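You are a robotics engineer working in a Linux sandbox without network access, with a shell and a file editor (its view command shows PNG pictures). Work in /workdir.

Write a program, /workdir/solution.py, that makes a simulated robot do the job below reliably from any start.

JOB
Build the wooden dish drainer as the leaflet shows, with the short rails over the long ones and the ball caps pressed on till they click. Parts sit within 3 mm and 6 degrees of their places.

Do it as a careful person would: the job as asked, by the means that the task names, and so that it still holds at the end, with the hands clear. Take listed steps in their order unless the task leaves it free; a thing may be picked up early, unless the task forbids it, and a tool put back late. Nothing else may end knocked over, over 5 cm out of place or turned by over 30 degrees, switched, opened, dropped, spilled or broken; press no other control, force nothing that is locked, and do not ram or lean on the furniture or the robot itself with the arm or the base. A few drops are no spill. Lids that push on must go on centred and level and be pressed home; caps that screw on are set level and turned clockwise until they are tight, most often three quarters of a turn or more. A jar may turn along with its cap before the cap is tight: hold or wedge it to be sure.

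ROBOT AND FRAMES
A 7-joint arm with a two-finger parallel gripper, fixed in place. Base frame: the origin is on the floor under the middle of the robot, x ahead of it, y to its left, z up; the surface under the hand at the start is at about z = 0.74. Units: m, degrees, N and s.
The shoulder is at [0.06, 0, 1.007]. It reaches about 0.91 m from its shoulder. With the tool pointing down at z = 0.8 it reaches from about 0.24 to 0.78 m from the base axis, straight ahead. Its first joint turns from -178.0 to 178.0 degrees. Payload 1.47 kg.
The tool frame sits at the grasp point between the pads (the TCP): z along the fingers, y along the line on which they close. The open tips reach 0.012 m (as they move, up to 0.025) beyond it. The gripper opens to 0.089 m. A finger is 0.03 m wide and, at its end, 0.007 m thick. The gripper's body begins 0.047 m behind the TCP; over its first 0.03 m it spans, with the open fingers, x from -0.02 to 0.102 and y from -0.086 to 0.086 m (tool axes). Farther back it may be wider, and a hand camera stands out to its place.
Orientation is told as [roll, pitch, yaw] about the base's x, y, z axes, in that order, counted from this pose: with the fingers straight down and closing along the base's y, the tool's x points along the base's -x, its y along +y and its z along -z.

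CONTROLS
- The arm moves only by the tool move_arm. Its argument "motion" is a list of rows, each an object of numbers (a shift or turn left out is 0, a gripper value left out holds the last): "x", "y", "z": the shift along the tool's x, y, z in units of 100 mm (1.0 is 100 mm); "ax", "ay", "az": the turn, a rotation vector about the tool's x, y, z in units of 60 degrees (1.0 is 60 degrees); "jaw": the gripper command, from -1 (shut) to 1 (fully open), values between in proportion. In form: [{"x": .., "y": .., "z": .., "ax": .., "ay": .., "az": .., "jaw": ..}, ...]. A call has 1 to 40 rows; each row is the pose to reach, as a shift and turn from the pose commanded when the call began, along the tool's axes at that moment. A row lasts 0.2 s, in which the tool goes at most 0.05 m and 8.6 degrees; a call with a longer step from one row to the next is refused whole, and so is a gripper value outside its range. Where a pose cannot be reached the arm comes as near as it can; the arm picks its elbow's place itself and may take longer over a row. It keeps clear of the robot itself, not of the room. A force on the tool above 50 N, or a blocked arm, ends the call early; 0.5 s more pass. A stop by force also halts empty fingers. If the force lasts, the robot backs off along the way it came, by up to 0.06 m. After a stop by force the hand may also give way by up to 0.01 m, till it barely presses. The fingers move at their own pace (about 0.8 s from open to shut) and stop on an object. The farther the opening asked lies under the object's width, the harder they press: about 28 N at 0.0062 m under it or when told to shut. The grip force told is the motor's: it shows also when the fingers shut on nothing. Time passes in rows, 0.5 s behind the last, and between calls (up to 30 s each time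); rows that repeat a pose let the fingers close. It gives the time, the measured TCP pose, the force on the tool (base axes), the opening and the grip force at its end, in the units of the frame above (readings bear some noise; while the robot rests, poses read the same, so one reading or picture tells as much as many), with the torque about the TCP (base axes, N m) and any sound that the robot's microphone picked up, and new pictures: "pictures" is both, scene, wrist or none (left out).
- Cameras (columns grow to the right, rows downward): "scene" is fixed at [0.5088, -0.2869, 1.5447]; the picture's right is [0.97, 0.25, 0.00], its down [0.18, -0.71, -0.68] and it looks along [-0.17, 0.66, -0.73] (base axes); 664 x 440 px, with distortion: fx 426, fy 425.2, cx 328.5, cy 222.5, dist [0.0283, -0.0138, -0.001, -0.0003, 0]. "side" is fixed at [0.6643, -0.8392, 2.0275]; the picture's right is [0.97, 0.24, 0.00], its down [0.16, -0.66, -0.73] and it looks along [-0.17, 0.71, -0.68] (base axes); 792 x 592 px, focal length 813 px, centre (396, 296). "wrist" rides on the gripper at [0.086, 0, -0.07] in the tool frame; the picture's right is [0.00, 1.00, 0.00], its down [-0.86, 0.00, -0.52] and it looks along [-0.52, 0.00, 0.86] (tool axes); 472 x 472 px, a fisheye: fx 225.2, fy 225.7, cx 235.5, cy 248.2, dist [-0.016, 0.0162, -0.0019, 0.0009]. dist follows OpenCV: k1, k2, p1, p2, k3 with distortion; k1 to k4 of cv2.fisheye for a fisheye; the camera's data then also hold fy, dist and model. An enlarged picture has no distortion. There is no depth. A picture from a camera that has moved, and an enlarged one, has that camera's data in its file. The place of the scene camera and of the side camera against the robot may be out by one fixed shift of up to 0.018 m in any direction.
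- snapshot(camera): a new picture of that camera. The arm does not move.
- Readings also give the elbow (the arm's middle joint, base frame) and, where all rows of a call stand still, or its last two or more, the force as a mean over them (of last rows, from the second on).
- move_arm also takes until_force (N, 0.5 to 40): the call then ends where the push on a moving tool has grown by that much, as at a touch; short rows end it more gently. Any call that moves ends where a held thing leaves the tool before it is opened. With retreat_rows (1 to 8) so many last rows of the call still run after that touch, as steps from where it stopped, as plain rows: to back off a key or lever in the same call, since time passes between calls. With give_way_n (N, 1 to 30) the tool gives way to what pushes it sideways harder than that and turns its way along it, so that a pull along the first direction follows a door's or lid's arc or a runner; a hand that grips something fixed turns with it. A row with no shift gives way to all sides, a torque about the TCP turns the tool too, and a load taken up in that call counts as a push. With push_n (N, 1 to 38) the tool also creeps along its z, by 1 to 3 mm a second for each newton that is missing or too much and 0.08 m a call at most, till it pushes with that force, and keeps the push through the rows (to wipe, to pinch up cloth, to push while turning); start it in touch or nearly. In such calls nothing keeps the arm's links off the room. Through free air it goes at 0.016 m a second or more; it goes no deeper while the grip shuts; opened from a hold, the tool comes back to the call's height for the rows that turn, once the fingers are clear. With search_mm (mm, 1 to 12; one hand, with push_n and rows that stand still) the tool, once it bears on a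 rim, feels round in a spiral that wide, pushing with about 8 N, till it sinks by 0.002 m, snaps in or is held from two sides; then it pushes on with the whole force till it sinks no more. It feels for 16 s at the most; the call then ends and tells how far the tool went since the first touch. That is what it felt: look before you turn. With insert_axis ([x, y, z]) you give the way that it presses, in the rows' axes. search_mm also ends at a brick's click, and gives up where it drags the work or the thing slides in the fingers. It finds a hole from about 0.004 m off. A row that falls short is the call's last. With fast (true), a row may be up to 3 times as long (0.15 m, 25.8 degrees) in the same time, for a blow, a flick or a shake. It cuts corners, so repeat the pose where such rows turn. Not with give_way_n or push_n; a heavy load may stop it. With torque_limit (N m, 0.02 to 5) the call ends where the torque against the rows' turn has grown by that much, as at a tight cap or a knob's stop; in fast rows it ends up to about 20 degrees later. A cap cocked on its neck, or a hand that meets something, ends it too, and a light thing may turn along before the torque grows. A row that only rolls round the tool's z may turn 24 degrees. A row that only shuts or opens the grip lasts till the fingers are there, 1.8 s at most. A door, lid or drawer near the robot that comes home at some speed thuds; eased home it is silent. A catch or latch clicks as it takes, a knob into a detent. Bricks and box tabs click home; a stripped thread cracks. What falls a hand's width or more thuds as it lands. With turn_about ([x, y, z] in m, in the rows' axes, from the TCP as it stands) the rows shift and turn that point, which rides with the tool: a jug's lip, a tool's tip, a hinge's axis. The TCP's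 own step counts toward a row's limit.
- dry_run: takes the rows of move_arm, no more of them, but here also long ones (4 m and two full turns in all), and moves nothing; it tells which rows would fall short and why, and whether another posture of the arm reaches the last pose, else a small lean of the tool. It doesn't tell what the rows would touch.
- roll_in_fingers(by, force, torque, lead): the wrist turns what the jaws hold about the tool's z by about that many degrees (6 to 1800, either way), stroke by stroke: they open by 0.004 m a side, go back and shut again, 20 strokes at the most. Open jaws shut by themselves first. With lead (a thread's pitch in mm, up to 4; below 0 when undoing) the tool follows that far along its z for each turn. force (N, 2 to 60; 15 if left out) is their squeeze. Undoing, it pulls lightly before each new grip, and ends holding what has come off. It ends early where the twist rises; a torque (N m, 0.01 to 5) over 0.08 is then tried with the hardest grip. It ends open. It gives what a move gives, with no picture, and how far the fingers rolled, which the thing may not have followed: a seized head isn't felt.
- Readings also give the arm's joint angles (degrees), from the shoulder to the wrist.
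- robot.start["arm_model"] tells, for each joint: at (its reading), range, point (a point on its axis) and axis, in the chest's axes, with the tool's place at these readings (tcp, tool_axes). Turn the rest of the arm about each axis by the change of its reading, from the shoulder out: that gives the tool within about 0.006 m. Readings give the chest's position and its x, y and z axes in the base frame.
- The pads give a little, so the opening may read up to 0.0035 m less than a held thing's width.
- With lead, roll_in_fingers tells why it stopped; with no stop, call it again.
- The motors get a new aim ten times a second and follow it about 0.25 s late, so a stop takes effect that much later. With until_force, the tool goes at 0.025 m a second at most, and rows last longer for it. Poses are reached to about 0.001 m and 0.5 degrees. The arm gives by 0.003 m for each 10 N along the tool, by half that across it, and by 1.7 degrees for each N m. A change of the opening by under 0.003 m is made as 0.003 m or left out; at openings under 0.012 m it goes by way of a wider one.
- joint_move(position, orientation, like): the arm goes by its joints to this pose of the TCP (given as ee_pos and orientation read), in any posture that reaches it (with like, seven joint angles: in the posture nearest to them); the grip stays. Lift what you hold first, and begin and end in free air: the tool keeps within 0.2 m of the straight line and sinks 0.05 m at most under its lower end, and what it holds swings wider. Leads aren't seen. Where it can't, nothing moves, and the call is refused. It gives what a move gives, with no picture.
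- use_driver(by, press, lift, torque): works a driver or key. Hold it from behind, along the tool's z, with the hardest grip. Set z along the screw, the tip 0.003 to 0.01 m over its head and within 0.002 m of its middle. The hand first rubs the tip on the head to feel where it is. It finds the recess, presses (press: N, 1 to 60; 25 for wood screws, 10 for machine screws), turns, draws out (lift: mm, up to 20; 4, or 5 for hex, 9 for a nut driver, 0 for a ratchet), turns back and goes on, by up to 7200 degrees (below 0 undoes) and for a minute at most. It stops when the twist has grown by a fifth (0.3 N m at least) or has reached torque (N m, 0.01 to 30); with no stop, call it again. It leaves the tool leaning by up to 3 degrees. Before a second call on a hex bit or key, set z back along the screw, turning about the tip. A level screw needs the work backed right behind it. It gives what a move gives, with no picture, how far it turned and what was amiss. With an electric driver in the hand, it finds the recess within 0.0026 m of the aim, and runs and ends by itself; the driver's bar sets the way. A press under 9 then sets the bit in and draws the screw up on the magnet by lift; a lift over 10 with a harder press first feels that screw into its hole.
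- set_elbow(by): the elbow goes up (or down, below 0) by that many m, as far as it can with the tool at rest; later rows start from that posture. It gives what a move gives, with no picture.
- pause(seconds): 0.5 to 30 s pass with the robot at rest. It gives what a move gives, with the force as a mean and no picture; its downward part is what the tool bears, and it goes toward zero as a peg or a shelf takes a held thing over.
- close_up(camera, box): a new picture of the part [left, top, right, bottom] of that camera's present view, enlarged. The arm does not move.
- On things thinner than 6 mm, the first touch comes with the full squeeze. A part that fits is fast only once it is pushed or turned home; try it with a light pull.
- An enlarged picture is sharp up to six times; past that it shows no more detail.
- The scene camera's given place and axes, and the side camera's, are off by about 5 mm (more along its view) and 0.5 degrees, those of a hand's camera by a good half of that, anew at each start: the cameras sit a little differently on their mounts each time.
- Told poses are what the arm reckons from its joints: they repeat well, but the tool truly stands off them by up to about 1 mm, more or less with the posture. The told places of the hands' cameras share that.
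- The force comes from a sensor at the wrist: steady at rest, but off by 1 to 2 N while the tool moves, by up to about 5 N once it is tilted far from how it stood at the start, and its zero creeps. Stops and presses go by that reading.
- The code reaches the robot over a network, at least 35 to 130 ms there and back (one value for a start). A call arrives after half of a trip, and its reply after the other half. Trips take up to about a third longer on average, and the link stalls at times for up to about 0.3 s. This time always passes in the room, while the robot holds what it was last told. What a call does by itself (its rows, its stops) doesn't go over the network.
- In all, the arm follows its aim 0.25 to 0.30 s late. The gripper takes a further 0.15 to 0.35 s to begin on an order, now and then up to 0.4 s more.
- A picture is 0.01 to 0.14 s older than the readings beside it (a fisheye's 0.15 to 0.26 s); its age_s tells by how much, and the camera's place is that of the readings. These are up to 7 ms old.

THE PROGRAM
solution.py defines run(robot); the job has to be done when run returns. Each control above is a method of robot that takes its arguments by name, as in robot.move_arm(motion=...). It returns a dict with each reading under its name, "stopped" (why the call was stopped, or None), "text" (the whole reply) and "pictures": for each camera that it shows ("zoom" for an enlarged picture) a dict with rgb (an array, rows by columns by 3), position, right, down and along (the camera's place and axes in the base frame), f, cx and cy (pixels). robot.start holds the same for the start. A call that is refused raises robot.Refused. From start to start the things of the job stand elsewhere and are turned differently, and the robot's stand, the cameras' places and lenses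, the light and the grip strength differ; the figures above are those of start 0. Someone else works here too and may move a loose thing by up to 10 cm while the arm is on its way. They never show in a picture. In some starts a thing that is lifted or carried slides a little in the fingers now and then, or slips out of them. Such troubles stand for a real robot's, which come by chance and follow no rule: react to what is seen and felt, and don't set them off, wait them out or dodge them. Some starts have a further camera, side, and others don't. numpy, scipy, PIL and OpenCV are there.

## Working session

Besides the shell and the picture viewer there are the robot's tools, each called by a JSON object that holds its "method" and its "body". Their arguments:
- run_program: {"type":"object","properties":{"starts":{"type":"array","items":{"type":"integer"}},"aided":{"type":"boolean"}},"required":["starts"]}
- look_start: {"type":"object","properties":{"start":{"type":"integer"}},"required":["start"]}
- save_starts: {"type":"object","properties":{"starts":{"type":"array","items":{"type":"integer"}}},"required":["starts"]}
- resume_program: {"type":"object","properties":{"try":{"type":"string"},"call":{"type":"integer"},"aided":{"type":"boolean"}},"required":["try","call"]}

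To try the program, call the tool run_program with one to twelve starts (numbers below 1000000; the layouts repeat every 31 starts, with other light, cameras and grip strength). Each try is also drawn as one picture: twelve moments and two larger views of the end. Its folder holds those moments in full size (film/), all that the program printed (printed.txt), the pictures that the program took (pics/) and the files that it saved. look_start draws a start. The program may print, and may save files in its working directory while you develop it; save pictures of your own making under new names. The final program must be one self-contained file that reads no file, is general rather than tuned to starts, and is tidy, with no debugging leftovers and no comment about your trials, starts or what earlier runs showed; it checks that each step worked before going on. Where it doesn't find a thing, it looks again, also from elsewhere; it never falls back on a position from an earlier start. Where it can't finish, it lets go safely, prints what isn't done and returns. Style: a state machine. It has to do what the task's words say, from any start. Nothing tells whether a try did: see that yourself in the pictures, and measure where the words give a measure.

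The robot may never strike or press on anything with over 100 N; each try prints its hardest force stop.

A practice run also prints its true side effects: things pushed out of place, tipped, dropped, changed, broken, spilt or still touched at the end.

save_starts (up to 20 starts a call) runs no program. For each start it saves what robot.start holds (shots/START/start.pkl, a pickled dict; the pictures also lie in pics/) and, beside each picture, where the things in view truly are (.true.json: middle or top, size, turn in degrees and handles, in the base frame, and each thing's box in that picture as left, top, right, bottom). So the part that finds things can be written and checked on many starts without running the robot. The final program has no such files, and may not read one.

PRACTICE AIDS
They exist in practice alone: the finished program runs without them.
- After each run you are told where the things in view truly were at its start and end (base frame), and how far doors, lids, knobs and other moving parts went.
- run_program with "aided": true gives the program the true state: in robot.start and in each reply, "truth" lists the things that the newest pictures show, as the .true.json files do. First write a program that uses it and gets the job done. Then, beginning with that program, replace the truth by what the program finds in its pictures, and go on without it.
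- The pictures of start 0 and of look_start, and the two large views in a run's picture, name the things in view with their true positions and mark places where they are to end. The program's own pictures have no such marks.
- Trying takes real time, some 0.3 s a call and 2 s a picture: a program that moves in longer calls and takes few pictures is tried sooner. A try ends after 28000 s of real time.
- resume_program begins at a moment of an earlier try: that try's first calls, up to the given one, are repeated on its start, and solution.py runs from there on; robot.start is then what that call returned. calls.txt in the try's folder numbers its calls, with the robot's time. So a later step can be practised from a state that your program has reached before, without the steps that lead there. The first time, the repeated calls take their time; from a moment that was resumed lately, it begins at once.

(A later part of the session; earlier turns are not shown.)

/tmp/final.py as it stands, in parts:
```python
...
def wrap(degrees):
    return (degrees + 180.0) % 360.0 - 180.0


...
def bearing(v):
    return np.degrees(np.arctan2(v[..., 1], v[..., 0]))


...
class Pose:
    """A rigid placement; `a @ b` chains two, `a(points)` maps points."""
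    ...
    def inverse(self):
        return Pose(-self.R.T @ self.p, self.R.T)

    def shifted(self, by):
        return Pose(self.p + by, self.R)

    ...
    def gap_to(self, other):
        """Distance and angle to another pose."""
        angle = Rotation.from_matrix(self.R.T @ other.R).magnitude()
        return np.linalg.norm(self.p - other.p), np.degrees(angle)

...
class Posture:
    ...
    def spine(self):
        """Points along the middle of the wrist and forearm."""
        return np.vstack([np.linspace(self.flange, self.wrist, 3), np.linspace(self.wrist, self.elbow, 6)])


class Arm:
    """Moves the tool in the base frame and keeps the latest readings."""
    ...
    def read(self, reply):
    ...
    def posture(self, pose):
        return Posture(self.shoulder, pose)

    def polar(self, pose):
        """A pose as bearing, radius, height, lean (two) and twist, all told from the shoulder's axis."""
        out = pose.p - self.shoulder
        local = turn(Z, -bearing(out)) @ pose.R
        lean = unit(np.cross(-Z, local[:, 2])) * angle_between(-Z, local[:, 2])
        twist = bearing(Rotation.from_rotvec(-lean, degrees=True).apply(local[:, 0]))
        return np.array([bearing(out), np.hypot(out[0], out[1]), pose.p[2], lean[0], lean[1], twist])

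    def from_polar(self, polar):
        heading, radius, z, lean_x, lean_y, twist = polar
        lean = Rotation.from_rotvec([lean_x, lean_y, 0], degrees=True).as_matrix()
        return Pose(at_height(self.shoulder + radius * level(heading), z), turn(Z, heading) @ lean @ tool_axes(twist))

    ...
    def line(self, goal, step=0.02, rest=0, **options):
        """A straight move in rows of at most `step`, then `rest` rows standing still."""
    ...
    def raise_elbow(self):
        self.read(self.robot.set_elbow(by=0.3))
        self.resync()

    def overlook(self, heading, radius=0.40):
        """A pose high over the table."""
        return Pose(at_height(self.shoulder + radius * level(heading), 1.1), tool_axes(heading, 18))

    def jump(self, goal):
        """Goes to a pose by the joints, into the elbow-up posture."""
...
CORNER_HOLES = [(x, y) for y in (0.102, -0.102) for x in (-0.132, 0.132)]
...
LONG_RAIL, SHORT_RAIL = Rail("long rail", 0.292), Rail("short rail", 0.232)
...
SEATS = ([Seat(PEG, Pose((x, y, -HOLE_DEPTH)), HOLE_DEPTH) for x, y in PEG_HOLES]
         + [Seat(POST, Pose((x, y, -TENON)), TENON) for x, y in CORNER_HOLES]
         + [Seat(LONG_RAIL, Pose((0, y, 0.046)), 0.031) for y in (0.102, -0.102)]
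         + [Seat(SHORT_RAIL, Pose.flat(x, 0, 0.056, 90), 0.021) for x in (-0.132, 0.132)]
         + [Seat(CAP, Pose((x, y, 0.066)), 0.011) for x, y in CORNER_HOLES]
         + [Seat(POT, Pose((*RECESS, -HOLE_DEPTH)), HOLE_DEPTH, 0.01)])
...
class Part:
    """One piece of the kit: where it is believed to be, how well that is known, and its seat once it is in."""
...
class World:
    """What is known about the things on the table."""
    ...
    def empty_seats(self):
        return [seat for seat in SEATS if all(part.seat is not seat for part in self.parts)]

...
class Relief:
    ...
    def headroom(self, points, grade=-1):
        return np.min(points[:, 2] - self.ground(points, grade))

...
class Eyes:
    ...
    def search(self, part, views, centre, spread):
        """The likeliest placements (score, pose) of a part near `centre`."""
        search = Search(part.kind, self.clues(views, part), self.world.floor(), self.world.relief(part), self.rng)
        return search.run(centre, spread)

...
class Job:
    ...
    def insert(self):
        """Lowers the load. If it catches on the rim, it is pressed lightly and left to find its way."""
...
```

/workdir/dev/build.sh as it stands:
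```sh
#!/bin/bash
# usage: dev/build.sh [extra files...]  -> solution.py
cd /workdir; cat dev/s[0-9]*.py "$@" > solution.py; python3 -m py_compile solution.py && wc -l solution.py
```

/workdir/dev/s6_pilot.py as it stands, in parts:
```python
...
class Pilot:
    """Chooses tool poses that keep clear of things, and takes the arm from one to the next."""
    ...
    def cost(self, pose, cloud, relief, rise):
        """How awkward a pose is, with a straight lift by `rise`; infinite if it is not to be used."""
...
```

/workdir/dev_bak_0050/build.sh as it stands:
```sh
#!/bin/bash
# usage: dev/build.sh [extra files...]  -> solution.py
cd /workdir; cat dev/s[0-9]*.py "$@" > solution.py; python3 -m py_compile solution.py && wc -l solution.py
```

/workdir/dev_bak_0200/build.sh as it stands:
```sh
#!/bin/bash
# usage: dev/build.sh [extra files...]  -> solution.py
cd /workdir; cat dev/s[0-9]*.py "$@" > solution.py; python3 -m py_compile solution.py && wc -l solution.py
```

View /workdir/runs/035_start12/film.png

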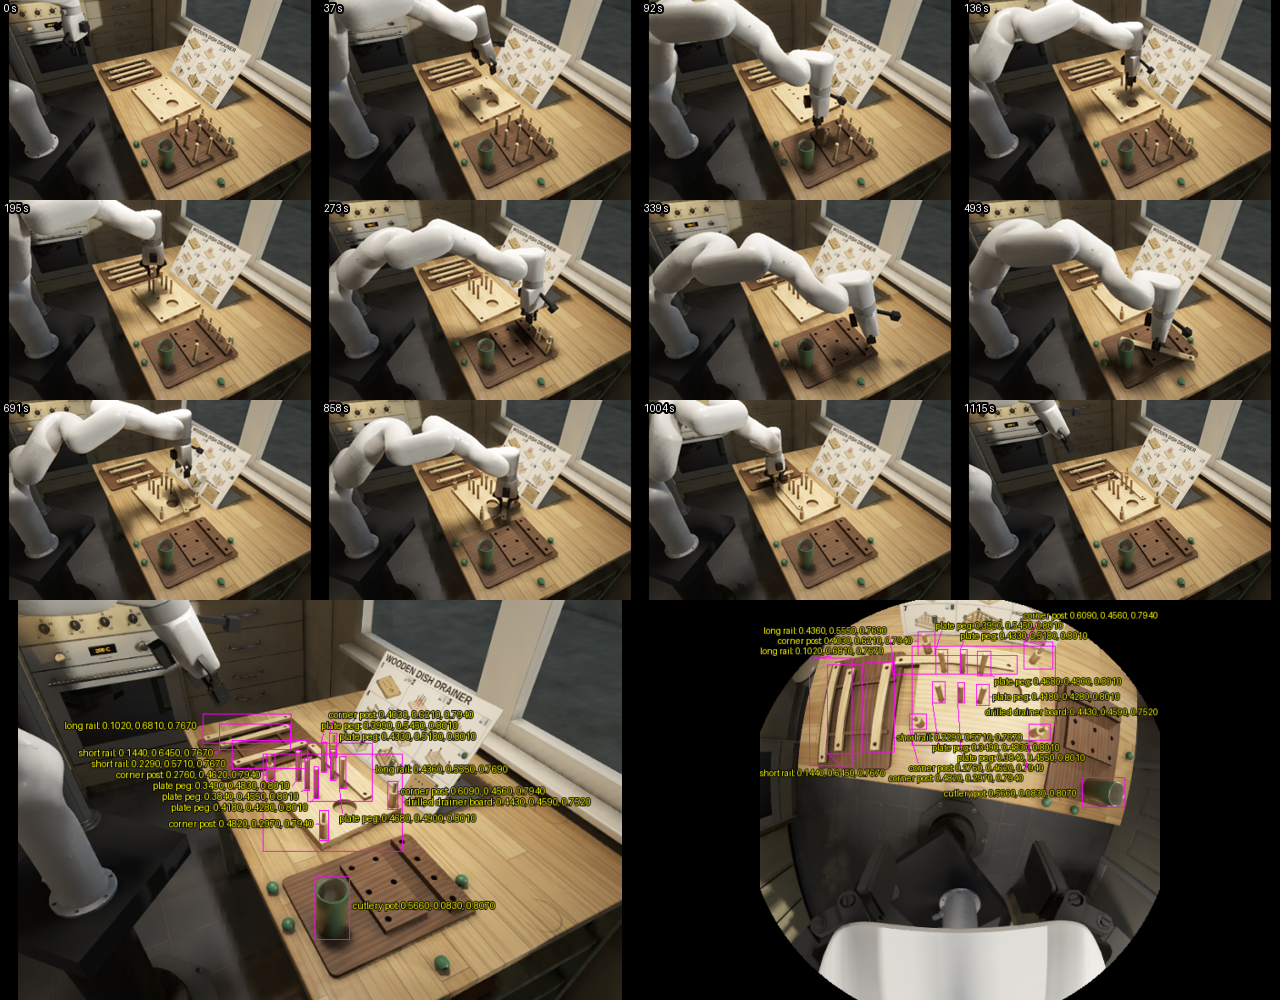

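```bash
cd /workdir && cat dev/resume.py dev/dbg.py; cat runs/035_start12/states.txt | cut -c1-150 | head -30; sed -n 195,220p runs/035_start12/debug.txt | cut -c1-200
```

```text
#!/usr/bin/env python3
# usage: dev/resume.py run_dir:call [run_dir:call ...] -> writes dev/r_state.py (state chosen by nearest board/tool pose)
import sys
S=[]
for a in sys.argv[1:]:
    d,c=a.split(':'); sts=[eval(l) for l in open(f'/workdir/runs/{d}/states.txt')]; st=[s for s in sts if s['call']==int(c)][-1]; S.append(st)
open('/workdir/dev/r_state.py','w').write(f'''
_STATES={S!r}
_init=Job.__init__
def _resumed(self,robot):
    r=robot.move_arm(motion=[dict(x=0.0)],pictures='wrist'); r['arm_model']={{'point':[0,[.06,0,0]]}}; robot.start=r; _CALL[0]=0
    _init(self,robot); self.arm.set_gap(self.arm.gap)
    b=[t for t in r['truth'] if 'board' in t['name']]
    st=min(_STATES,key=lambda s:np.linalg.norm(np.array(s['bases'][0][0][:2])-b[0]['centre'][:2])) if b else _STATES[0]
    restore(self,st); _CALL[0]=st['call']+1; self.find_board=self.choose
Job.__init__=_resumed
''')


# ---- development only
import pickle, time, traceback, os
LOG=[]; TRUTH=[[]]; ALLT=[]
_F=open('debug.txt','w')
def dbg(*a):
    print(*[np.array2string(x,precision=4 if np.abs(x).max(initial=0)<1.3 and len(x)==3 else 2,suppress_small=True,max_line_width=300) if isinstance(x,np.ndarray) else (round(float(x),4) if isinstance(x,(float,np.floating)) else x) for x in a],file=_F,flush=True)
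_N=[0]; _DUMP=open('fits.pkl','wb')
def dbg_truth(name,p):
    ts=[t for t in TRUTH[0] if name.split()[-1] in t['name']]
    if not ts: return ''
    t=min(ts,key=lambda t:np.linalg.norm(np.array(t['centre'])-p))
    return f"TRUE-est {np.round((np.array(t['centre'])-p)*1000,1)} tilt {t['tilt']} yaw {t['yaw']}"
def dbg_fit(tag,part,views,fit):
    dbg(tag,part.kind.name,fit.pose.p,fit.change,fit.support,fit.share)
    ims=[]
    for v in views[-4:]:
        im=np.ascontiguousarray(v.rgb[...,::-1].astype(np.uint8))
        if im.shape[:2]!=(472,472): continue
        e=place_edges(part.kind.edges(fit.pose.inverse()(v.eye)),fit.pose); hid=v.hidden(e[:,:3])
        for u,h in zip(v.project(e[:,:3]),hid):
            if np.all(np.abs(u)<2000): cv2.circle(im,(int(u[0]*16),int(u[1]*16)),14,(255,0,0) if h else (0,0,255),-1,cv2.LINE_AA,4)
        ims.append(im)
    _N[0]+=1; dbg('   pic',_N[0],'tilt',round(float(angle_between(fit.pose.R[:,2],Z)),1),dbg_truth(part.kind.name,fit.pose(part.kind.middle)))
    if ims:
        im=np.hstack(ims); cv2.putText(im,str(_N[0]),(4,20),0,.7,(0,255,255),2); cv2.imwrite(f'f{_N[0]:03d}.jpg',im)
    B=lambda bs:[(b.pose.p,b.pose.R,b.half) for b in bs]
    pickle.dump(dict(n=_N[0],kind=part.kind.name,prior=(part.pose.p,part.pose.R),fit=(fit.pose.p,fit.pose.R),truth=TRUTH[0],tool=_TOOL[0],
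        views=[dict(pic=PICS.get(id(v.dist) if 0 else v.told.p.tobytes()+v.centre.tobytes()),pose=(v.pose.p,v.pose.R),screens=B(v.screens)) for v in views]),_DUMP); _DUMP.flush()
PICS={}; _CALL=[0]; _TOOL=[None]
_run=run
class _Spy:
    def __init__(s,r): s._r=r; s.start=r.start; s.Refused=r.Refused
    def __getattr__(s,name):
        f=getattr(s._r,name)
        def g(**k):
            r=f(**k); _CALL[0]+=1
            if r.get('truth'): TRUTH[0]=r['truth']; ALLT.append(r['truth'])
            if 'ee_pos' in r: _TOOL[0]=(r['ee_pos'],r['orientation'])
            for c,p in (r.get('pictures') or {}).items():
                PICS[np.array(p['position'],float).tobytes()+np.array([p['cx'],p['cy']]).tobytes()]=f'{_CALL[0]:03d}_{c}'
            t=r.get('text','')
            snd=r.get('heard')
            if snd or (r.get('stopped') and 'as was asked' not in r['stopped']): dbg('   !! call',_CALL[0],name,r.get('stopped'),snd)
            return r
        return g
def run(robot):
    robot.start.setdefault('arm_model',{'point':[0,[.06,0,0]]})
    try: _run(_Spy(robot))
    except Exception as e:
        dbg('CRASH',traceback.format_exc()); print('crash',repr(e)[:100])
    dbg('cpu',time.process_time(),'calls',_CALL[0])
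_choose=Job.choose
def _dump_choose(self):
    w=self.world; P=lambda p:(p.p.tolist(),p.R.tolist())
    st=dict(call=_CALL[0],fix=self.eyes.fix.tolist(),leaflet=P(w.leaflet),bases=[P(b.pose) for b in w.bases],
        parts=[(p.kind.name,P(p.pose),w.bases.index(p.base) if p.base else -1,p.status,SEATS.index(p.seat) if p.seat else -1) for p in w.parts])
    open('states.txt','a').write(repr(st)+'\n'); dbg('   state at call',_CALL[0],'seated',sum(p.seat is not None for p in w.parts))
    return _choose(self)
_dump_choose.__name__='choose'; Job.choose=_dump_choose
def restore(self,st):
    w=self.world; K={s.kind.name:s.kind for s in SEATS}; self.eyes.fix=np.array(st['fix']); w.leaflet=Pose(*st['leaflet'])
    for b,p in zip(w.bases,st['bases']): b.pose=Pose(*p)
    w.board.pose=Pose.flat(*w.board.pose.p[:2],BOARD_TOP,w.board.pose.yaw)
    w.parts=[]
    for n,p,b,status,s in st['parts']:
        q=Part(K[n],Pose(*p),w.bases[b] if b>=0 else None,status); q.seat=SEATS[s] if s>=0 else None; w.parts.append(q)
        if q.seat: q.pose=w.board.pose@q.seat.pose
def dbg_end():
    if not ALLT: return
    last=max(ALLT[-3:],key=len)
    w=_JOB[0].world
    rods=[np.array(t['centre']) for t in last if t['name'] in ('plate peg','corner post')]
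    B=w.board.pose
    seats=[s for s in SEATS if s.kind in (PEG,POST)]
    def res(v):
        P=B.nudged(np.array([v[0],v[1],0,0,0,v[2]])); out=[]
        for r in rods:
            d=[(r-P(s.pose.p))[:2]*1000 for s in seats]; out+=list(min(d,key=np.linalg.norm))
        return out
    v=least_squares(res,[0,0,0],loss='soft_l1').x; P=B.nudged(np.array([v[0],v[1],0,0,0,v[2]]))
    out=[]
    for t in last:
        n=t['name']
        if 'tray' in n or 'board' in n or 'leaflet' in n: continue
        c=P.inverse()(np.array(t['centre']))
        d=min(((c-s.pose(s.kind.middle))*1000 for s in SEATS),key=np.linalg.norm)
        out.append((round(float(np.linalg.norm(d)),1),n,d.round(1).tolist(),t['tilt']))
    out.sort(reverse=True)
    dbg('TRUEEND',len(out),out[:3],[o for o in out if 'pot' in o[1]])
_JOB=[None]; _report=Job.report
def report(self):
    _JOB[0]=self
    try: dbg_end()
    except Exception: dbg(traceback.format_exc())
    return _report(self)
Job.report=report
{'call': 19, 'fix': [-0.7657459975461396, -0.11345804391128726, -5.425857529540293, -0.1086344792058257, -0.023114728343058975, 0.14501579739077722], 
{'call': 37, 'fix': [-0.7657459975461396, -0.11345804391128726, -5.425857529540293, -0.1086344792058257, -0.023114728343058975, 0.14501579739077722], 
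{'call': 55, 'fix': [-0.7657459975461396, -0.11345804391128726, -5.425857529540293, -0.1086344792058257, -0.023114728343058975, 0.14501579739077722], 
{'call': 73, 'fix': [-0.7657459975461396, -0.11345804391128726, -5.425857529540293, -0.1086344792058257, -0.023114728343058975, 0.14501579739077722], 
{'call': 91, 'fix': [-0.7657459975461396, -0.11345804391128726, -5.425857529540293, -0.1086344792058257, -0.023114728343058975, 0.14501579739077722], 
{'call': 109, 'fix': [-0.7657459975461396, -0.11345804391128726, -5.425857529540293, -0.1086344792058257, -0.023114728343058975, 0.14501579739077722],
{'call': 127, 'fix': [-0.7657459975461396, -0.11345804391128726, -5.425857529540293, -0.1086344792058257, -0.023114728343058975, 0.14501579739077722],
{'call': 150, 'fix': [-0.7657459975461396, -0.11345804391128726, -5.425857529540293, -0.1086344792058257, -0.023114728343058975, 0.14501579739077722],
{'call': 173, 'fix': [-0.7657459975461396, -0.11345804391128726, -5.425857529540293, -0.1086344792058257, -0.023114728343058975, 0.14501579739077722],
{'call': 191, 'fix': [-0.7657459975461396, -0.11345804391128726, -5.425857529540293, -0.1086344792058257, -0.023114728343058975, 0.14501579739077722],
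{'call': 211, 'fix': [-0.7657459975461396, -0.11345804391128726, -5.425857529540293, -0.1086344792058257, -0.023114728343058975, 0.14501579739077722],
{'call': 236, 'fix': [-0.7657459975461396, -0.11345804391128726, -5.425857529540293, -0.1086344792058257, -0.023114728343058975, 0.14501579739077722],
{'call': 261, 'fix': [-0.7657459975461396, -0.11345804391128726, -5.425857529540293, -0.1086344792058257, -0.023114728343058975, 0.14501579739077722],
{'call': 286, 'fix': [-0.7657459975461396, -0.11345804391128726, -5.425857529540293, -0.1086344792058257, -0.023114728343058975, 0.14501579739077722],
{'call': 310, 'fix': [-0.7657459975461396, -0.11345804391128726, -5.425857529540293, -0.1086344792058257, -0.023114728343058975, 0.14501579739077722],
{'call': 335, 'fix': [-0.7657459975461396, -0.11345804391128726, -5.425857529540293, -0.1086344792058257, -0.023114728343058975, 0.14501579739077722],
{'call': 360, 'fix': [-0.7657459975461396, -0.11345804391128726, -5.425857529540293, -0.1086344792058257, -0.023114728343058975, 0.14501579739077722],
{'call': 385, 'fix': [-0.7657459975461396, -0.11345804391128726, -5.425857529540293, -0.1086344792058257, -0.023114728343058975, 0.14501579739077722],
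{'call': 409, 'fix': [-0.7657459975461396, -0.11345804391128726, -5.425857529540293, -0.1086344792058257, -0.023114728343058975, 0.14501579739077722],
{'call': 433, 'fix': [-0.7657459975461396, -0.11345804391128726, -5.425857529540293, -0.1086344792058257, -0.023114728343058975, 0.14501579739077722],
{'call': 457, 'fix': [-0.7657459975461396, -0.11345804391128726, -5.425857529540293, -0.1086344792058257, -0.023114728343058975, 0.14501579739077722],
{'call': 482, 'fix': [-0.7657459975461396, -0.11345804391128726, -5.425857529540293, -0.1086344792058257, -0.023114728343058975, 0.14501579739077722],
{'call': 506, 'fix': [-0.7657459975461396, -0.11345804391128726, -5.425857529540293, -0.1086344792058257, -0.023114728343058975, 0.14501579739077722],
{'call': 530, 'fix': [-0.7657459975461396, -0.11345804391128726, -5.425857529540293, -0.1086344792058257, -0.023114728343058975, 0.14501579739077722],
{'call': 554, 'fix': [-0.7657459975461396, -0.11345804391128726, -5.425857529540293, -0.1086344792058257, -0.023114728343058975, 0.14501579739077722],
{'call': 580, 'fix': [-0.7657459975461396, -0.11345804391128726, -5.425857529540293, -0.1086344792058257, -0.023114728343058975, 0.14501579739077722],
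== choose post 324.2 [ 49.8   6.9  15.4 125.9  -2.8  37.8   1.2]
   state at call 191 seated 9
== approach post 324.2 [ 49.8   6.9  15.4 125.9  -2.8  37.8   1.2]
hold 2.0556 [ 16.32   0.75   0.81  -0.48 -19.99  -1.37] 0.038
approach post [0.7794 0.2099 0.754 ] [ 0.17 -0.62  0.    0.    0.    0.  ] 176 0.7097
   pic 19 tilt 0.0 
== pick post 330.3 [18.3 46.  -2.8 68.6  2.3 45.5  0.2]
down None [ 0.9509  1.0745 -0.0281] [-0.4  0.   0. ]
shut 0.0196 [-0.12  0.09  0.02]
== carry post 339.2 [18.3 49.3 -2.8 70.9  1.9 39.9  0.4]
goal [ 35.34   0.52   0.81 -16.94 -10.45 -58.88]
== align post 343.1 [ 67.4  15.8 -27.9 125.3 -19.3  33.3  80.1]
board [ 0.4529 -0.3738  0.    ] -0.2401 95 0.819
stayed post [0.4826 0.2984 0.7838] [-0.27  0.07 -0.07  0.13  0.19  0.05] 151 0.5593
   pic 20 tilt 0.2 
== insert post 345.5 [ 67.4  15.9 -27.9 125.7 -19.4  32.9  80.2]
in stopped in row 5: th [ 0.18  0.3  13.08] [-0.54 -0.29  0.54]
PRESS None [-0.5173 -0.3988 -0.0233] [-0.13 -0.23  3.46]
== release post 352.3 [ 66.2  20.2 -27.1 126.5 -18.8  27.8  81. ]
board [0.1911 0.2444 0.    ] -0.0889 100 0.8333
seated post 0.6389
== choose post 356.5 [ 67.4   9.6 -27.4 123.6 -20.5  40.7  79. ]
   state at call 211 seated 10
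== approach long rail 356.5 [ 67.4   9.6 -27.4 123.6 -20.5  40.7  79. ]
shift 7.1683 [ 78.15   0.62   0.79   0.    -0.   -29.21] 0.042
approach long rail [0.1875 0.608  0.762 ] [ 0.04 -0.01  0.    0.    0.    0.11] 265 0.8953
```

```bash
cd /workdir && cat dev/s4_arm.py dev/s1_geom.py
```

```text
# ---------------------------------------------------------------- the arm

UPPER_ARM, FOREARM, FOREARM_KINK, WRIST_OFFSET, HAND_LENGTH = 0.2977, 0.3512, 12.75, 0.076, 0.247
FULL_GAP = 0.0889
POINTING_DOWN = np.diag([-1.0, 1.0, -1.0])


def tip_reach(gap):
    """How far the finger tips stand beyond the TCP at an opening."""
    return np.sqrt(0.055 ** 2 - (gap / 2 - 0.009) ** 2) - 0.030


def hand_boxes(gap):
    """The hand's solids in the tool frame, fingers first."""
    tip, inner, here = tip_reach(gap), gap / 2, Pose()
    boxes = []
    for s in (1, -1):
        boxes += [Box(here, (-0.016, s * inner, tip - 0.011), (0.016, s * (inner + 0.0075), tip)),
                  Box(here, (-0.016, s * inner, tip - 0.038), (0.016, s * (inner + 0.015), tip - 0.010))]
    for s in (1, -1):
        boxes += [Box(here, (-0.018, s * (inner + 0.004), tip - 0.055), (0.018, s * (inner + 0.026), tip - 0.036)),
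                  Box(here, (-0.016, s * (inner + 0.004), -0.085), (0.016, s * (0.056 + gap / 3), tip - 0.052))]
    return boxes + [Box(here, (-0.021, -0.052, -0.080), (0.021, 0.052, -0.046)),
                    Box(here, (-0.038, -0.052, -0.170), (0.038, 0.052, -0.080)),
                    Box(here, (-0.064, -0.020, -0.120), (-0.030, 0.020, -0.076)),
                    Box(here, (0.068, -0.020, -0.105), (0.110, 0.020, -0.046)),
                    Box(here, (0.030, -0.010, -0.135), (0.090, 0.010, -0.085))]


def skin(boxes, spacing=0.011):
    """Points spread over the surfaces of boxes."""
    points = []
    for box in boxes:
        ticks = [np.linspace(-h, h, max(2, int(np.ceil(2 * h / spacing)) + 1)) for h in box.half]
        grid = np.stack(np.meshgrid(*ticks), -1).reshape(-1, 3)
        points.append(box.pose(grid[np.any(np.isclose(np.abs(grid), box.half), 1)]))
    return np.vstack(points)


class Posture:
    """How the arm stands, with its elbow up, for a tool pose."""

    def __init__(self, shoulder, pose):
        axis = pose.R[:, 2]
        self.flange = pose.p - HAND_LENGTH * axis
        forearm = unit((self.flange - shoulder) * [1, 1, 0])
        for _ in range(6):
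            offset = unit(forearm - (forearm @ axis) * axis)
            self.wrist = self.flange - WRIST_OFFSET * offset
            way = self.wrist - shoulder
            self.span = np.linalg.norm(way)
            out = unit(way * [1, 1, 0])
            cosine = (UPPER_ARM ** 2 + self.span ** 2 - FOREARM ** 2) / (2 * UPPER_ARM * self.span)
            rise = np.arcsin(way[2] / self.span) + np.arccos(np.clip(cosine, -1, 1))
            self.elbow = shoulder + UPPER_ARM * (np.cos(rise) * out + np.sin(rise) * Z)
            dip = np.arctan2((self.wrist - self.elbow)[2], (self.wrist - self.elbow) @ out) - np.radians(FOREARM_KINK)
            forearm = np.cos(dip) * out + np.sin(dip) * Z
        self.bend = np.degrees(np.arccos(forearm @ axis))
        self.swivel = np.degrees(np.arccos(np.clip(np.cross(axis, offset) @ np.cross(out, Z), -1, 1)))
        self.roll = np.degrees(np.arctan2(-offset @ pose.R[:, 1], offset @ pose.R[:, 0]))

    @property
    def easy(self):
        """Within reach and well away from the joints' limits and the wrist's dead point."""
        return 0.19 < self.span < 0.636 and 18 < self.bend < 150 and self.swivel < 85 and abs(self.roll) < 155

    @property
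    def possible(self):
        """Good enough to pass through."""
        return 0.17 < self.span < 0.642 and 10 < self.bend < 160 and self.swivel < 100 and abs(self.roll) < 168

    def spine(self):
        """Points along the middle of the wrist and forearm."""
        return np.vstack([np.linspace(self.flange, self.wrist, 3), np.linspace(self.wrist, self.elbow, 6)])


class Arm:
    """Moves the tool in the base frame and keeps the latest readings."""

    def __init__(self, robot):
        self.robot = robot
        self.shoulder = np.array(robot.start["chest position"]) + robot.start["arm_model"]["point"][1]
        self.jaw, self.clicked = 1.0, False
        self.read(robot.start)
        self.aim = self.pose

    def read(self, reply):
        turned = Rotation.from_euler("xyz", reply["orientation"], degrees=True).as_matrix()
        self.pose = Pose(reply["ee_pos"], turned @ POINTING_DOWN)
        self.force = np.array(reply.get("mean force", reply["wrist_force"]))
        self.gap = reply["finger_gap"]
        self.joints = np.array(reply["joint angles"])
        self.clicked |= any(sound in str(reply.get("heard")) for sound in ("snap", "click"))
        self.reply = reply

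    def posture(self, pose):
        return Posture(self.shoulder, pose)

    def polar(self, pose):
        """A pose as bearing, radius, height, lean (two) and twist, all told from the shoulder's axis."""
        out = pose.p - self.shoulder
        local = turn(Z, -bearing(out)) @ pose.R
        lean = unit(np.cross(-Z, local[:, 2])) * angle_between(-Z, local[:, 2])
        twist = bearing(Rotation.from_rotvec(-lean, degrees=True).apply(local[:, 0]))
        return np.array([bearing(out), np.hypot(out[0], out[1]), pose.p[2], lean[0], lean[1], twist])

    def from_polar(self, polar):
        heading, radius, z, lean_x, lean_y, twist = polar
        lean = Rotation.from_rotvec([lean_x, lean_y, 0], degrees=True).as_matrix()
        return Pose(at_height(self.shoulder + radius * level(heading), z), turn(Z, heading) @ lean @ tool_axes(twist))

    def run(self, poses, **options):
        """Sends poses as rows. Returns why the arm stopped early, or None."""
        for first in range(0, len(poses), 40):
            batch, back = poses[first:first + 40], self.aim.inverse()
            rows = []
            for pose in batch:
                step = back @ pose
                values = np.r_[step.p * 10, Rotation.from_matrix(step.R).as_rotvec(degrees=True) / 60]
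                rows.append(dict(zip(("x", "y", "z", "ax", "ay", "az"), values.tolist()), jaw=self.jaw))
            self.read(self.robot.move_arm(motion=rows, **options))
            stopped = self.reply["stopped"]
            if stopped and "on the row's line" in stopped:
                way = unit(batch[-1].p - self.aim.p)
                self.aim = Pose(self.aim.p + way * (way @ (self.pose.p - self.aim.p)), batch[-1].R)
            elif stopped or "push_n" in options or "give_way_n" in options:
                self.aim = self.pose
            else:
                self.aim = batch[-1]
            if stopped:
                return stopped
        return None

    def resync(self):
        """At rest in free air: draws the reckoned aim to within the joints' play of the measured pose."""
        shift, swing = self.aim.p - self.pose.p, Rotation.from_matrix(self.pose.R.T @ self.aim.R).as_rotvec(True)
        self.aim = self.pose.nudged(np.r_[0, 0, 0, swing.clip(-0.15, 0.15)]).shifted(shift.clip(-0.0004, 0.0004))

    def line(self, goal, step=0.02, rest=0, **options):
        """A straight move in rows of at most `step`, then `rest` rows standing still."""
        distance, angle = self.aim.gap_to(goal)
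        count = int(max(1, np.ceil(distance / step), np.ceil(angle / 5)))
        swing = Rotation.from_matrix(self.aim.R.T @ goal.R).as_rotvec()
        poses = [Pose(self.aim.p + t * (goal.p - self.aim.p), self.aim.R @ Rotation.from_rotvec(t * swing).as_matrix())
                 for t in np.arange(1, count + 1) / count]
        return self.run(poses + [goal] * rest, **options)

    def press(self, force, rows, **options):
        """Bears straight down with a steady force."""
        return self.run([self.aim] * rows, push_n=force, insert_axis=(-self.aim.R[2]).tolist(), **options)

    def ease(self, idle):
        """Backs off till the force is back at `idle`, its reading in free air."""
        for _ in range(4):
            load = self.force - idle
            if np.linalg.norm(load) < 1.5:
                break
            self.line(self.aim.shifted(load * [0.00015, 0.00015, 0.0005]), 0.005, rest=2)
        self.resync()

    def set_gap(self, gap):
        self.jaw = float(np.clip(2 * gap / FULL_GAP - 1, -1, 1))

    def grip(self, gap):
        """Opens or shuts the fingers at rest."""
        self.set_gap(gap)
        self.run([self.aim] * 3)

    def wait(self, seconds):
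        self.read(self.robot.pause(seconds=seconds))

    @property
    def drift(self):
        """How far the upper arm has rolled away from the elbow-up posture."""
        return abs(wrap(self.joints[2]))

    def raise_elbow(self):
        self.read(self.robot.set_elbow(by=0.3))
        self.resync()

    def overlook(self, heading, radius=0.40):
        """A pose high over the table."""
        return Pose(at_height(self.shoulder + radius * level(heading), 1.1), tool_axes(heading, 18))

    def jump(self, goal):
        """Goes to a pose by the joints, into the elbow-up posture."""
        angles = Rotation.from_matrix(goal.R @ POINTING_DOWN).as_euler("xyz", degrees=True)
        heading, *_, twist = self.polar(goal)
        self.read(self.robot.joint_move(position=goal.p.tolist(), orientation=angles.tolist(),
                                        like=[float(heading), -15, 0, 115, 0, 65, float(-twist)]))
        self.aim = self.pose if self.reply["stopped"] else goal


# ---------------------------------------------------------------- geometry

def unit(v):
    return v / (np.linalg.norm(v, axis=-1, keepdims=True) + 1e-12)


def wrap(degrees):
    return (degrees + 180.0) % 360.0 - 180.0


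def turn(axis, degrees):
    """Rotation matrix (or stack of them) about a unit axis."""
    return Rotation.from_rotvec(np.multiply.outer(degrees, axis), degrees=True).as_matrix()


def bearing(v):
    return np.degrees(np.arctan2(v[..., 1], v[..., 0]))


def level(degrees):
    """Horizontal unit vector with that bearing."""
    a = np.radians(degrees)
    return np.stack([np.cos(a), np.sin(a), np.zeros_like(a)], -1)


def angle_between(a, b):
    return np.degrees(np.arccos(np.clip(np.sum(unit(a) * unit(b), -1), -1, 1)))


def at_height(p, z):
    return np.array([p[0], p[1], z])


def axes_along(axis):
    """A frame with its z along an axis and its y level."""
    side = unit(np.cross(Z, axis) + 1e-7 * Y)
    return np.column_stack([np.cross(side, axis), side, axis])


def tool_axes(heading, lean=0.0):
    """Tool pointing down, its x along `heading`, the fingers leaning that way by `lean` degrees."""
    return turn(Z, heading) @ np.diag([1.0, -1.0, -1.0]) @ turn(Y, lean)


class Pose:
    """A rigid placement; `a @ b` chains two, `a(points)` maps points."""

    def __init__(self, p=(0, 0, 0), R=None):
        self.p = np.array(p, float)
        self.R = np.eye(3) if R is None else np.array(R, float)

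    @staticmethod
    def flat(x, y, z, yaw):
        return Pose((x, y, z), turn(Z, yaw))

    def __call__(self, points):
        return np.asarray(points) @ self.R.T + self.p

    def __matmul__(self, other):
        product = self.R @ other.R
        return Pose(self(other.p), 1.5 * product - 0.5 * product @ product.T @ product)  # stays orthonormal

    def inverse(self):
        return Pose(-self.R.T @ self.p, self.R.T)

    def shifted(self, by):
        return Pose(self.p + by, self.R)

    def nudged(self, step):
        """Moved along its own axes by step[:3] (mm) and turned about them by step[3:] (degrees)."""
        return self @ Pose(step[:3] / 1000, Rotation.from_rotvec(step[3:], degrees=True).as_matrix())

    def gap_to(self, other):
        """Distance and angle to another pose."""
        angle = Rotation.from_matrix(self.R.T @ other.R).magnitude()
        return np.linalg.norm(self.p - other.p), np.degrees(angle)

    @property
    def yaw(self):
        return bearing(self.R[:, 0])
```

```bash
cd /workdir && cat > dev/load.py <<'EOF'
# offline: exec this; gives mk(run, call) -> (pilot, world)
import os,sys,types
os.chdir('/tmp')
exec(''.join(open(f'/workdir/dev/{n}').read() for n in sorted(os.listdir('/workdir/dev')) if n[0]=='s' and n[1].isdigit() and n.endswith('.py')))
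def dbg(*a): pass
class FakeArm(Arm):
    def __init__(s): s.shoulder=np.array([.06,0,1.007]); s.gap=0.04
def mkstate(st):
    w=World(); K={s.kind.name:s.kind for s in SEATS}; w.leaflet=Pose(*st['leaflet'])
    for b,p in zip(w.bases,st['bases']): b.pose=Pose(*p)
    for n,p,b,status,s in st['parts']:
        q=Part(K[n],Pose(*p),w.bases[b] if b>=0 else None,status); q.seat=SEATS[s] if s>=0 else None; w.parts.append(q)
    return Pilot(FakeArm(),w),w
def states(run): return [eval(l) for l in open(f'/workdir/runs/{run}/states.txt')]
def mk(run,call): return mkstate([s for s in states(run) if s['call']==call][-1])
EOF
cat > /tmp/a.py <<'EOF'
exec(open('/workdir/dev/load.py').read())
pl,w=mk('035_start12',211)
print('board',w.board.pose.p,w.board.pose.yaw,'leaflet',w.leaflet.p,w.leaflet.yaw, w.board.pose.inverse()(w.leaflet.p))
part=[p for p in w.parts if p.kind is LONG_RAIL][0]
seat=w.empty_seats()[0]; goal=w.board.pose@seat.pose; print(goal.p, np.hypot(*(goal.p-pl.arm.shoulder)[:2]))
cloud,relief=pl.cloud(.024,.042),w.relief(part)
for g in LONG_RAIL.grasps[::2]:
    for spin in LONG_RAIL.spins:
        t=goal@spin@g.tool; lo=pl.arm.posture(t); hi=pl.arm.posture(t.shifted(.07*Z))
        print(pl.arm.polar(t).round(2),'head',round(relief.headroom(t(cloud),0),4),'span',round(lo.span,3),round(hi.span,3),lo.possible,hi.possible,'spine',round(relief.headroom(lo.spine()),3),pl.cost(t,cloud,relief,.07))
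EOF
python3 /tmp/a.py
```

```text
board [0.44411563 0.45894517 0.764     ] -39.056474033159994 leaflet [0.54870793 0.59774241 0.74      ] -39.84267809700501 [-0.00623565  0.17368172 -0.024     ]
[0.50838441 0.53815075 0.81      ] 0.7004675623288609
[ 53.47   0.7    0.83   0.    -0.   -92.53] head 0.003 span 0.629 0.641 True True spine 0.223 30.87080933364085
[46.93  0.7   0.83  0.   -0.   94.01] head 0.043 span 0.63 0.642 True False spine 0.23 inf
[ 53.55   0.7    0.83  -9.99   0.45 -92.61] head 0.0036 span 0.632 0.644 True False spine 0.22 inf
[46.85  0.7   0.83  9.97  0.71 94.09] head 0.0407 span 0.635 0.646 True False spine 0.311 inf
[ 53.64   0.7    0.83 -19.98   0.94 -92.69] head 0.0035 span 0.638 0.648 True False spine 0.215 inf
[46.77  0.7   0.83 19.95  1.46 94.18] head 0.0394 span 0.641 0.651 True False spine 0.223 inf
[ 53.74   0.7    0.83 -29.96   1.46 -92.79] head 0.0081 span 0.645 0.653 False False spine 0.22 inf
[46.67  0.7   0.83 29.92  2.24 94.28] head 0.0255 span 0.649 0.658 False False spine 0.206 inf
[ 53.39   0.7    0.83   9.99  -0.43 -92.45] head 0.0036 span 0.628 0.64 True True spine 0.22 30.871170028905613
[47.01  0.7   0.83 -9.98 -0.69 93.93] head 0.0407 span 0.628 0.64 True True spine 0.22 30.866636765495375
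[ 50.2    0.7    0.83   0.    -0.   -89.26] head 0.003 span 0.629 0.64 True True spine 0.223 30.782887561563342
[50.2   0.7   0.83  0.   -0.   90.74] head 0.003 span 0.629 0.64 True True spine 0.223 30.79529444460237
[ 50.28   0.7    0.83 -10.    -0.12 -89.33] head 0.0036 span 0.629 0.641 True True spine 0.22 31.03581261975139
[50.12  0.7   0.83 10.    0.14 90.82] head 0.0036 span 0.63 0.642 True True spine 0.229 31.164284836597417
[ 50.36   0.7    0.83 -20.    -0.2  -89.42] head 0.0035 span 0.632 0.642 True False spine 0.211 inf
[50.03  0.7   0.83 20.    0.32 90.91] head 0.0035 span 0.635 0.645 True False spine 0.3 inf
[ 50.47   0.7    0.83 -30.    -0.25 -89.52] head 0.0081 span 0.637 0.645 True False spine 0.202 inf
[49.93  0.7   0.83 30.    0.53 91.01] head 0.0081 span 0.641 0.649 True False spine 0.206 inf
[ 50.12   0.7    0.83  10.     0.14 -89.18] head 0.0036 span 0.63 0.642 True True spine 0.229 31.042433426874467
[ 50.28   0.7    0.83 -10.    -0.12  90.67] head 0.0036 span 0.629 0.641 True True spine 0.22 30.937071994093845
[ 47.75   0.7    0.83   0.    -0.   -86.8 ] head 0.0369 span 0.63 0.641 True True spine 0.223 30.863046561403053
[52.65  0.7   0.83  0.   -0.   88.29] head 0.003 span 0.629 0.641 True True spine 0.223 30.7994822514161
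[ 47.83   0.7    0.83  -9.99  -0.54 -86.88] head 0.0189 span 0.628 0.64 True True spine 0.22 78.4229451806496
[52.57  0.7   0.83 10.   -0.28 88.37] head 0.0055 span 0.629 0.64 True True spine 0.22 78.47669944529126
[ 47.91   0.7    0.83 -19.97  -1.06 -86.97] head -0.0038 span 0.63 0.64 True True spine 0.211 inf
[52.49  0.7   0.83 19.99 -0.54 88.46] head -0.0038 span 0.631 0.641 True True spine 0.3 inf
[ 48.01   0.7    0.83 -29.96  -1.53 -87.07] head -0.0079 span 0.633 0.641 True True spine 0.196 inf
[52.39  0.7   0.83 29.99 -0.76 88.56] head -0.0079 span 0.636 0.644 True False spine 0.283 inf
[ 47.67   0.7    0.83   9.98   0.57 -86.73] head 0.019 span 0.633 0.645 True False spine 0.311 inf
[ 52.73   0.7    0.83 -10.     0.31  88.21] head 0.0018 span 0.631 0.643 True False spine 0.22 inf
[ 46.53   0.7    0.83   0.    -0.   -85.58] head 0.0369 span 0.631 0.642 True False spine 0.315 inf
[53.88  0.7   0.83  0.   -0.   87.07] head 0.003 span 0.629 0.641 True True spine 0.223 30.84853270597301
[ 46.61   0.7    0.83  -9.97  -0.76 -85.66] head 0.0407 span 0.628 0.64 True True spine 0.22 29.012855763249423
[53.8   0.7   0.83  9.99 -0.5  87.14] head 0.0036 span 0.628 0.64 True True spine 0.22 30.929102396928567
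[ 46.69   0.7    0.83 -19.94  -1.48 -85.75] head 0.0325 span 0.629 0.639 True True spine 0.21 31.04355694395745
[53.71  0.7   0.83 19.98 -0.97 87.23] head 0.0035 span 0.63 0.64 True True spine 0.213 31.16811551629187
[ 46.79   0.7    0.83 -29.92  -2.17 -85.85] head 0.0088 span 0.631 0.639 True True spine 0.195 36.82246086188482
[53.61  0.7   0.83 29.97 -1.4  87.33] head 0.0081 span 0.633 0.641 True True spine 0.283 37.04050641092448
[ 46.45   0.7    0.83   9.97   0.78 -85.5 ] head 0.0227 span 0.635 0.647 True False spine 0.311 inf
[53.96  0.7   0.83 -9.99  0.53 86.99] head 0.0036 span 0.633 0.644 True False spine 0.22 inf
```

```bash
cd /workdir && cat > /tmp/a.py <<'EOF'
exec(open('/workdir/dev/load.py').read())
import glob,re
seen={}
for f in sorted(glob.glob('/workdir/runs/*/states.txt')):
    n=int(re.search(r'start(\d+)',f).group(1))
    if int(f.split('/')[-2][:3])<24: continue
    try: seen[n%31]=(f,eval(open(f).readline()))
    except Exception as e: pass
sh=np.array([.06,0,1.007])
for k in sorted(seen):
    pl,w=mkstate(seen[k][1]); B=w.board.pose
    rr=lambda p:np.hypot(*(p-sh)[:2])
    loc=B.inverse()
    print(k,'B',B.p[:2].round(3),round(B.yaw,1),'r',round(rr(B.p),3),'r0',round(np.hypot(*B.p[:2]),3),'bear',round(bearing(B.p-sh)),'rel',round(wrap(B.yaw-bearing(B.p-sh))),'sh in B',loc(sh)[:2].round(3),'base in B',loc(np.zeros(3))[:2].round(3),'rail',round(rr(B((0,.102,0))),3),'corner',round(max(rr(B((x,y,0))) for x,y in CORNER_HOLES),3),'leaf',loc(w.leaflet.p)[:2].round(3),round(wrap(w.leaflet.yaw-B.yaw)))
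import pickle; pickle.dump({k:v[1] for k,v in seen.items()},open('/workdir/dev/first_states.pkl','wb'))
EOF
python3 /tmp/a.py
```

```text
0 B [0.341 0.489] -40.2 r 0.564 r0 0.596 bear 60 rel -100 sh in B [ 0.101 -0.555] base in B [ 0.056 -0.594] rail 0.665 corner 0.697 leaf [0.045 0.171] -5
1 B [0.412 0.016] -89.6 r 0.353 r0 0.413 bear 3 rel -92 sh in B [ 0.013 -0.352] base in B [ 0.013 -0.412] rail 0.455 corner 0.477 leaf [0.003 0.27 ] 6
2 B [0.527 0.03 ] -93.0 r 0.468 r0 0.528 bear 4 rel -97 sh in B [ 0.055 -0.464] base in B [ 0.058 -0.524] rail 0.569 corner 0.596 leaf [-0.051  0.202] -4
3 B [0.47  0.408] -35.2 r 0.579 r0 0.623 bear 45 rel -80 sh in B [-0.1  -0.57] base in B [-0.149 -0.605] rail 0.679 corner 0.711 leaf [-0.002  0.213] -16
4 B [0.436 0.091] -85.4 r 0.387 r0 0.446 bear 14 rel -99 sh in B [ 0.061 -0.382] base in B [ 0.056 -0.442] rail 0.488 corner 0.521 leaf [-0.045  0.199] -5
5 B [0.423 0.454] -47.9 r 0.582 r0 0.621 bear 51 rel -99 sh in B [ 0.094 -0.574] base in B [ 0.053 -0.618] rail 0.682 corner 0.713 leaf [0.016 0.218] 3
6 B [0.421 0.444] -42.8 r 0.573 r0 0.612 bear 51 rel -94 sh in B [ 0.037 -0.572] base in B [-0.007 -0.612] rail 0.675 corner 0.694 leaf [0.016 0.214] 4
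7 B [0.473 0.413] -49.3 r 0.584 r0 0.627 bear 45 rel -94 sh in B [ 0.044 -0.582] base in B [ 0.005 -0.627] rail 0.685 corner 0.706 leaf [0.043 0.209] 16
8 B [0.38  0.508] -38.0 r 0.6 r0 0.634 bear 58 rel -96 sh in B [ 0.061 -0.597] base in B [ 0.014 -0.634] rail 0.702 corner 0.725 leaf [0.032 0.165] -9
9 B [0.319 0.48 ] -50.5 r 0.546 r0 0.577 bear 62 rel -112 sh in B [ 0.206 -0.505] base in B [ 0.168 -0.552] rail 0.641 corner 0.695 leaf [0.035 0.287] 22
10 B [0.531 0.138] -98.3 r 0.491 r0 0.548 bear 16 rel -115 sh in B [ 0.204 -0.446] base in B [ 0.213 -0.505] rail 0.585 corner 0.643 leaf [-0.075  0.193] -2
11 B [ 0.51  -0.051] -89.9 r 0.453 r0 0.513 bear -6 rel -83 sh in B [-0.052 -0.45 ] base in B [-0.052 -0.51 ] rail 0.555 corner 0.582 leaf [0.015 0.221] -7
12 B [0.444 0.459] -38.8 r 0.598 r0 0.638 bear 50 rel -89 sh in B [-0.012 -0.598] base in B [-0.059 -0.636] rail 0.7 corner 0.715 leaf [-0.005  0.174] -1
13 B [ 0.51 -0.  ] -90.0 r 0.45 r0 0.51 bear 0 rel -90 sh in B [-0.   -0.45] base in B [-0.   -0.51] rail 0.552 corner 0.568 leaf [-0.024  0.228] 0
14 B [ 0.366 -0.309] -129.5 r 0.435 r0 0.479 bear -45 rel -84 sh in B [-0.044 -0.433] base in B [-0.006 -0.479] rail 0.536 corner 0.563 leaf [0.025 0.171] -3
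15 B [0.395 0.454] -39.3 r 0.564 r0 0.602 bear 54 rel -93 sh in B [ 0.028 -0.563] base in B [-0.018 -0.601] rail 0.666 corner 0.684 leaf [0.002 0.24 ] 0
16 B [0.487 0.05 ] -91.8 r 0.43 r0 0.49 bear 7 rel -98 sh in B [ 0.063 -0.426] base in B [ 0.065 -0.486] rail 0.531 corner 0.562 leaf [-0.001  0.181] 3
17 B [0.535 0.021] -89.1 r 0.476 r0 0.536 bear 3 rel -92 sh in B [ 0.014 -0.476] base in B [ 0.013 -0.536] rail 0.578 corner 0.596 leaf [0.01  0.168] -1
18 B [0.446 0.418] -43.8 r 0.569 r0 0.612 bear 47 rel -91 sh in B [ 0.011 -0.569] base in B [-0.033 -0.611] rail 0.671 corner 0.686 leaf [-0.002  0.234] -2
19 B [0.52  0.017] -86.0 r 0.46 r0 0.52 bear 2 rel -88 sh in B [-0.015 -0.46 ] base in B [-0.019 -0.519] rail 0.562 corner 0.58 leaf [0.086 0.201] 2
20 B [0.42  0.449] -46.1 r 0.576 r0 0.615 bear 51 rel -97 sh in B [ 0.074 -0.571] base in B [ 0.033 -0.614] rail 0.677 corner 0.704 leaf [0.034 0.198] -10
```

```bash
cd /workdir && cat > dev/e13.py <<'EOF'

def run(robot):
    arm=Arm(robot)
    h=bearing(arm.pose.p-arm.shoulder)
    arm.jump(arm.overlook(h,0.40))
    for tw in (-90,):
        arm.line(arm.from_polar([h,0.55,0.95,0,0,tw]),0.03,rest=2)
        arm.raise_elbow()
        arm.line(arm.from_polar([h,0.66,0.93,0,0,tw]),0.02,rest=2)
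        for r in np.arange(0.68,0.716,0.003):
            g=arm.from_polar([h,r,0.93,0,0,tw])
            s=arm.line(g,0.005,rest=3)
            print(round(r,3),round(arm.posture(g).span,4),((arm.pose.p-g.p)*1000).round(1),round(arm.pose.gap_to(g)[1],2),arm.joints[2:5],s and s[:40])
        g=arm.from_polar([h,0.66,0.93,0,0,tw]); s=arm.line(g,0.012,rest=3); print(((arm.pose.p-g.p)*1000).round(1),arm.joints,s)
EOF
dev/build.sh dev/dbg.py dev/e13.py
```

```text
2303 solution.py
```

{"method": "run_program", "body": {"starts": [0], "aided": true}}

```text
start 0: the program ran to its end; ended at 30 s after 17 calls; force stops 0; side effects: none; picture: runs/036_start0/film.png
truly, at the start (base frame, m): drilled drainer board middle [0.341, 0.489, 0.752], turned -40.0 degrees; plate peg middle [0.463, 0.258, 0.807], turned -45.0 degrees; plate peg middle [0.513, 0.208, 0.807], turned -45.0 degrees; plate peg middle [0.562, 0.159, 0.807], turned -45.0 degrees; plate peg middle [0.506, 0.3, 0.807], turned -45.0 degrees; plate peg middle [0.555, 0.251, 0.807], turned -45.0 degrees; plate peg middle [0.605, 0.201, 0.807], turned -45.0 degrees; corner post middle [0.55, 0.369, 0.8], turned -45.0 degrees; corner post middle [0.591, 0.328, 0.8], turned -45.0 degrees; corner post middle [0.632, 0.287, 0.8], turned -45.0 degrees; corner post middle [0.673, 0.246, 0.8], turned -45.0 degrees; long rail middle [-0.01, 0.739, 0.767], turned 59.0 degrees; short rail middle [0.038, 0.71, 0.767], turned 59.0 degrees; long rail middle [0.086, 0.681, 0.767], turned 59.0 degrees; short rail middle [0.134, 0.652, 0.767], turned 59.0 degrees; cutlery pot middle [0.482, 0.121, 0.807], turned 156.0 degrees
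truly, at the end (base frame, m): drilled drainer board middle [0.341, 0.489, 0.752], turned -40.0 degrees; plate peg middle [0.463, 0.258, 0.807], turned -45.0 degrees; plate peg middle [0.513, 0.208, 0.807], turned -45.0 degrees; plate peg middle [0.562, 0.159, 0.807], turned -45.0 degrees; plate peg middle [0.506, 0.3, 0.807], turned -45.0 degrees; plate peg middle [0.555, 0.251, 0.807], turned -45.0 degrees; plate peg middle [0.605, 0.201, 0.807], turned -45.0 degrees; corner post middle [0.55, 0.369, 0.8], turned -45.0 degrees; corner post middle [0.591, 0.328, 0.8], turned -45.0 degrees; corner post middle [0.632, 0.287, 0.8], turned -45.0 degrees; corner post middle [0.673, 0.246, 0.8], turned -45.0 degrees; long rail middle [-0.01, 0.739, 0.767], turned 59.0 degrees; short rail middle [0.038, 0.71, 0.767], turned 59.0 degrees; long rail middle [0.086, 0.681, 0.767], turned 59.0 degrees; short rail middle [0.134, 0.652, 0.767], turned 59.0 degrees; cutlery pot middle [0.482, 0.121, 0.807], turned 156.0 degrees
0.68 0.6275 [ 0.4 -0.  -0.1] 0.18 [10.1 52.8 -7.8] None
0.683 0.6304 [-0.1 -0.2  0. ] 0.18 [10.1 50.8 -7.9] None
0.686 0.6332 [-0.6 -0.6  0.1] 0.18 [10.  48.7 -7.9] None
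0.689 0.6361 [ 0.4 -0.2  0.2] 0.25 [ 9.9 45.8 -8. ] None
0.692 0.639 [ 0.  -0.   0.1] 0.25 [ 9.8 43.1 -8.1] None
0.695 0.6419 [-0.2 -0.5 -0.5] 0.25 [ 9.7 40.7 -8.1] None
0.698 0.6448 [-0.1 -0.3 -0.3] 0.23 [ 9.5 36.5 -8.2] None
0.701 0.6477 [ 0.4 -0.2 -0.4] 0.25 [ 9.3 31.2 -8.2] None
0.704 0.6506 [ 0.2 -1.4 -0.4] 0.3 [ 8.3 23.2 -7.6] None
0.707 0.6535 [ 0.6 -4.4 -0.2] 0.3 [ 8.3 23.2 -7.6] None
0.71 0.6564 [ 0.1 -5.4 -0.3] 0.51 [ 0.  25.4  0. ] None
0.713 0.6593 [ 0.6 -8.3 -0.4] 0.51 [ 0.  25.4  0. ] None
[ 0.6 -9.1 -1.1] [97.8 38.2 -0.3 69.4  0.4 71.8 89.9] None
```

```bash
cd /workdir && python3 - <<'EOF'
import sys; sys.path.insert(0,'dev'); from ed import *
print(open('dev/ed.py').read())
EOF
```

```text
def sub(path, old, new, n=1):
    path='/workdir/dev/'+path
    s=open(path).read(); assert s.count(old)>=1,(path,old); assert n==0 or s.count(old)==1,(path,old,s.count(old))
    open(path,'w').write(s.replace(old,new))
def between(path,a,b,new):
    path='/workdir/dev/'+path
    s=open(path).read(); i=s.index(a); j=s.index(b,i+1) if b else len(s); open(path,'w').write(s[:i]+new+s[j:])
```

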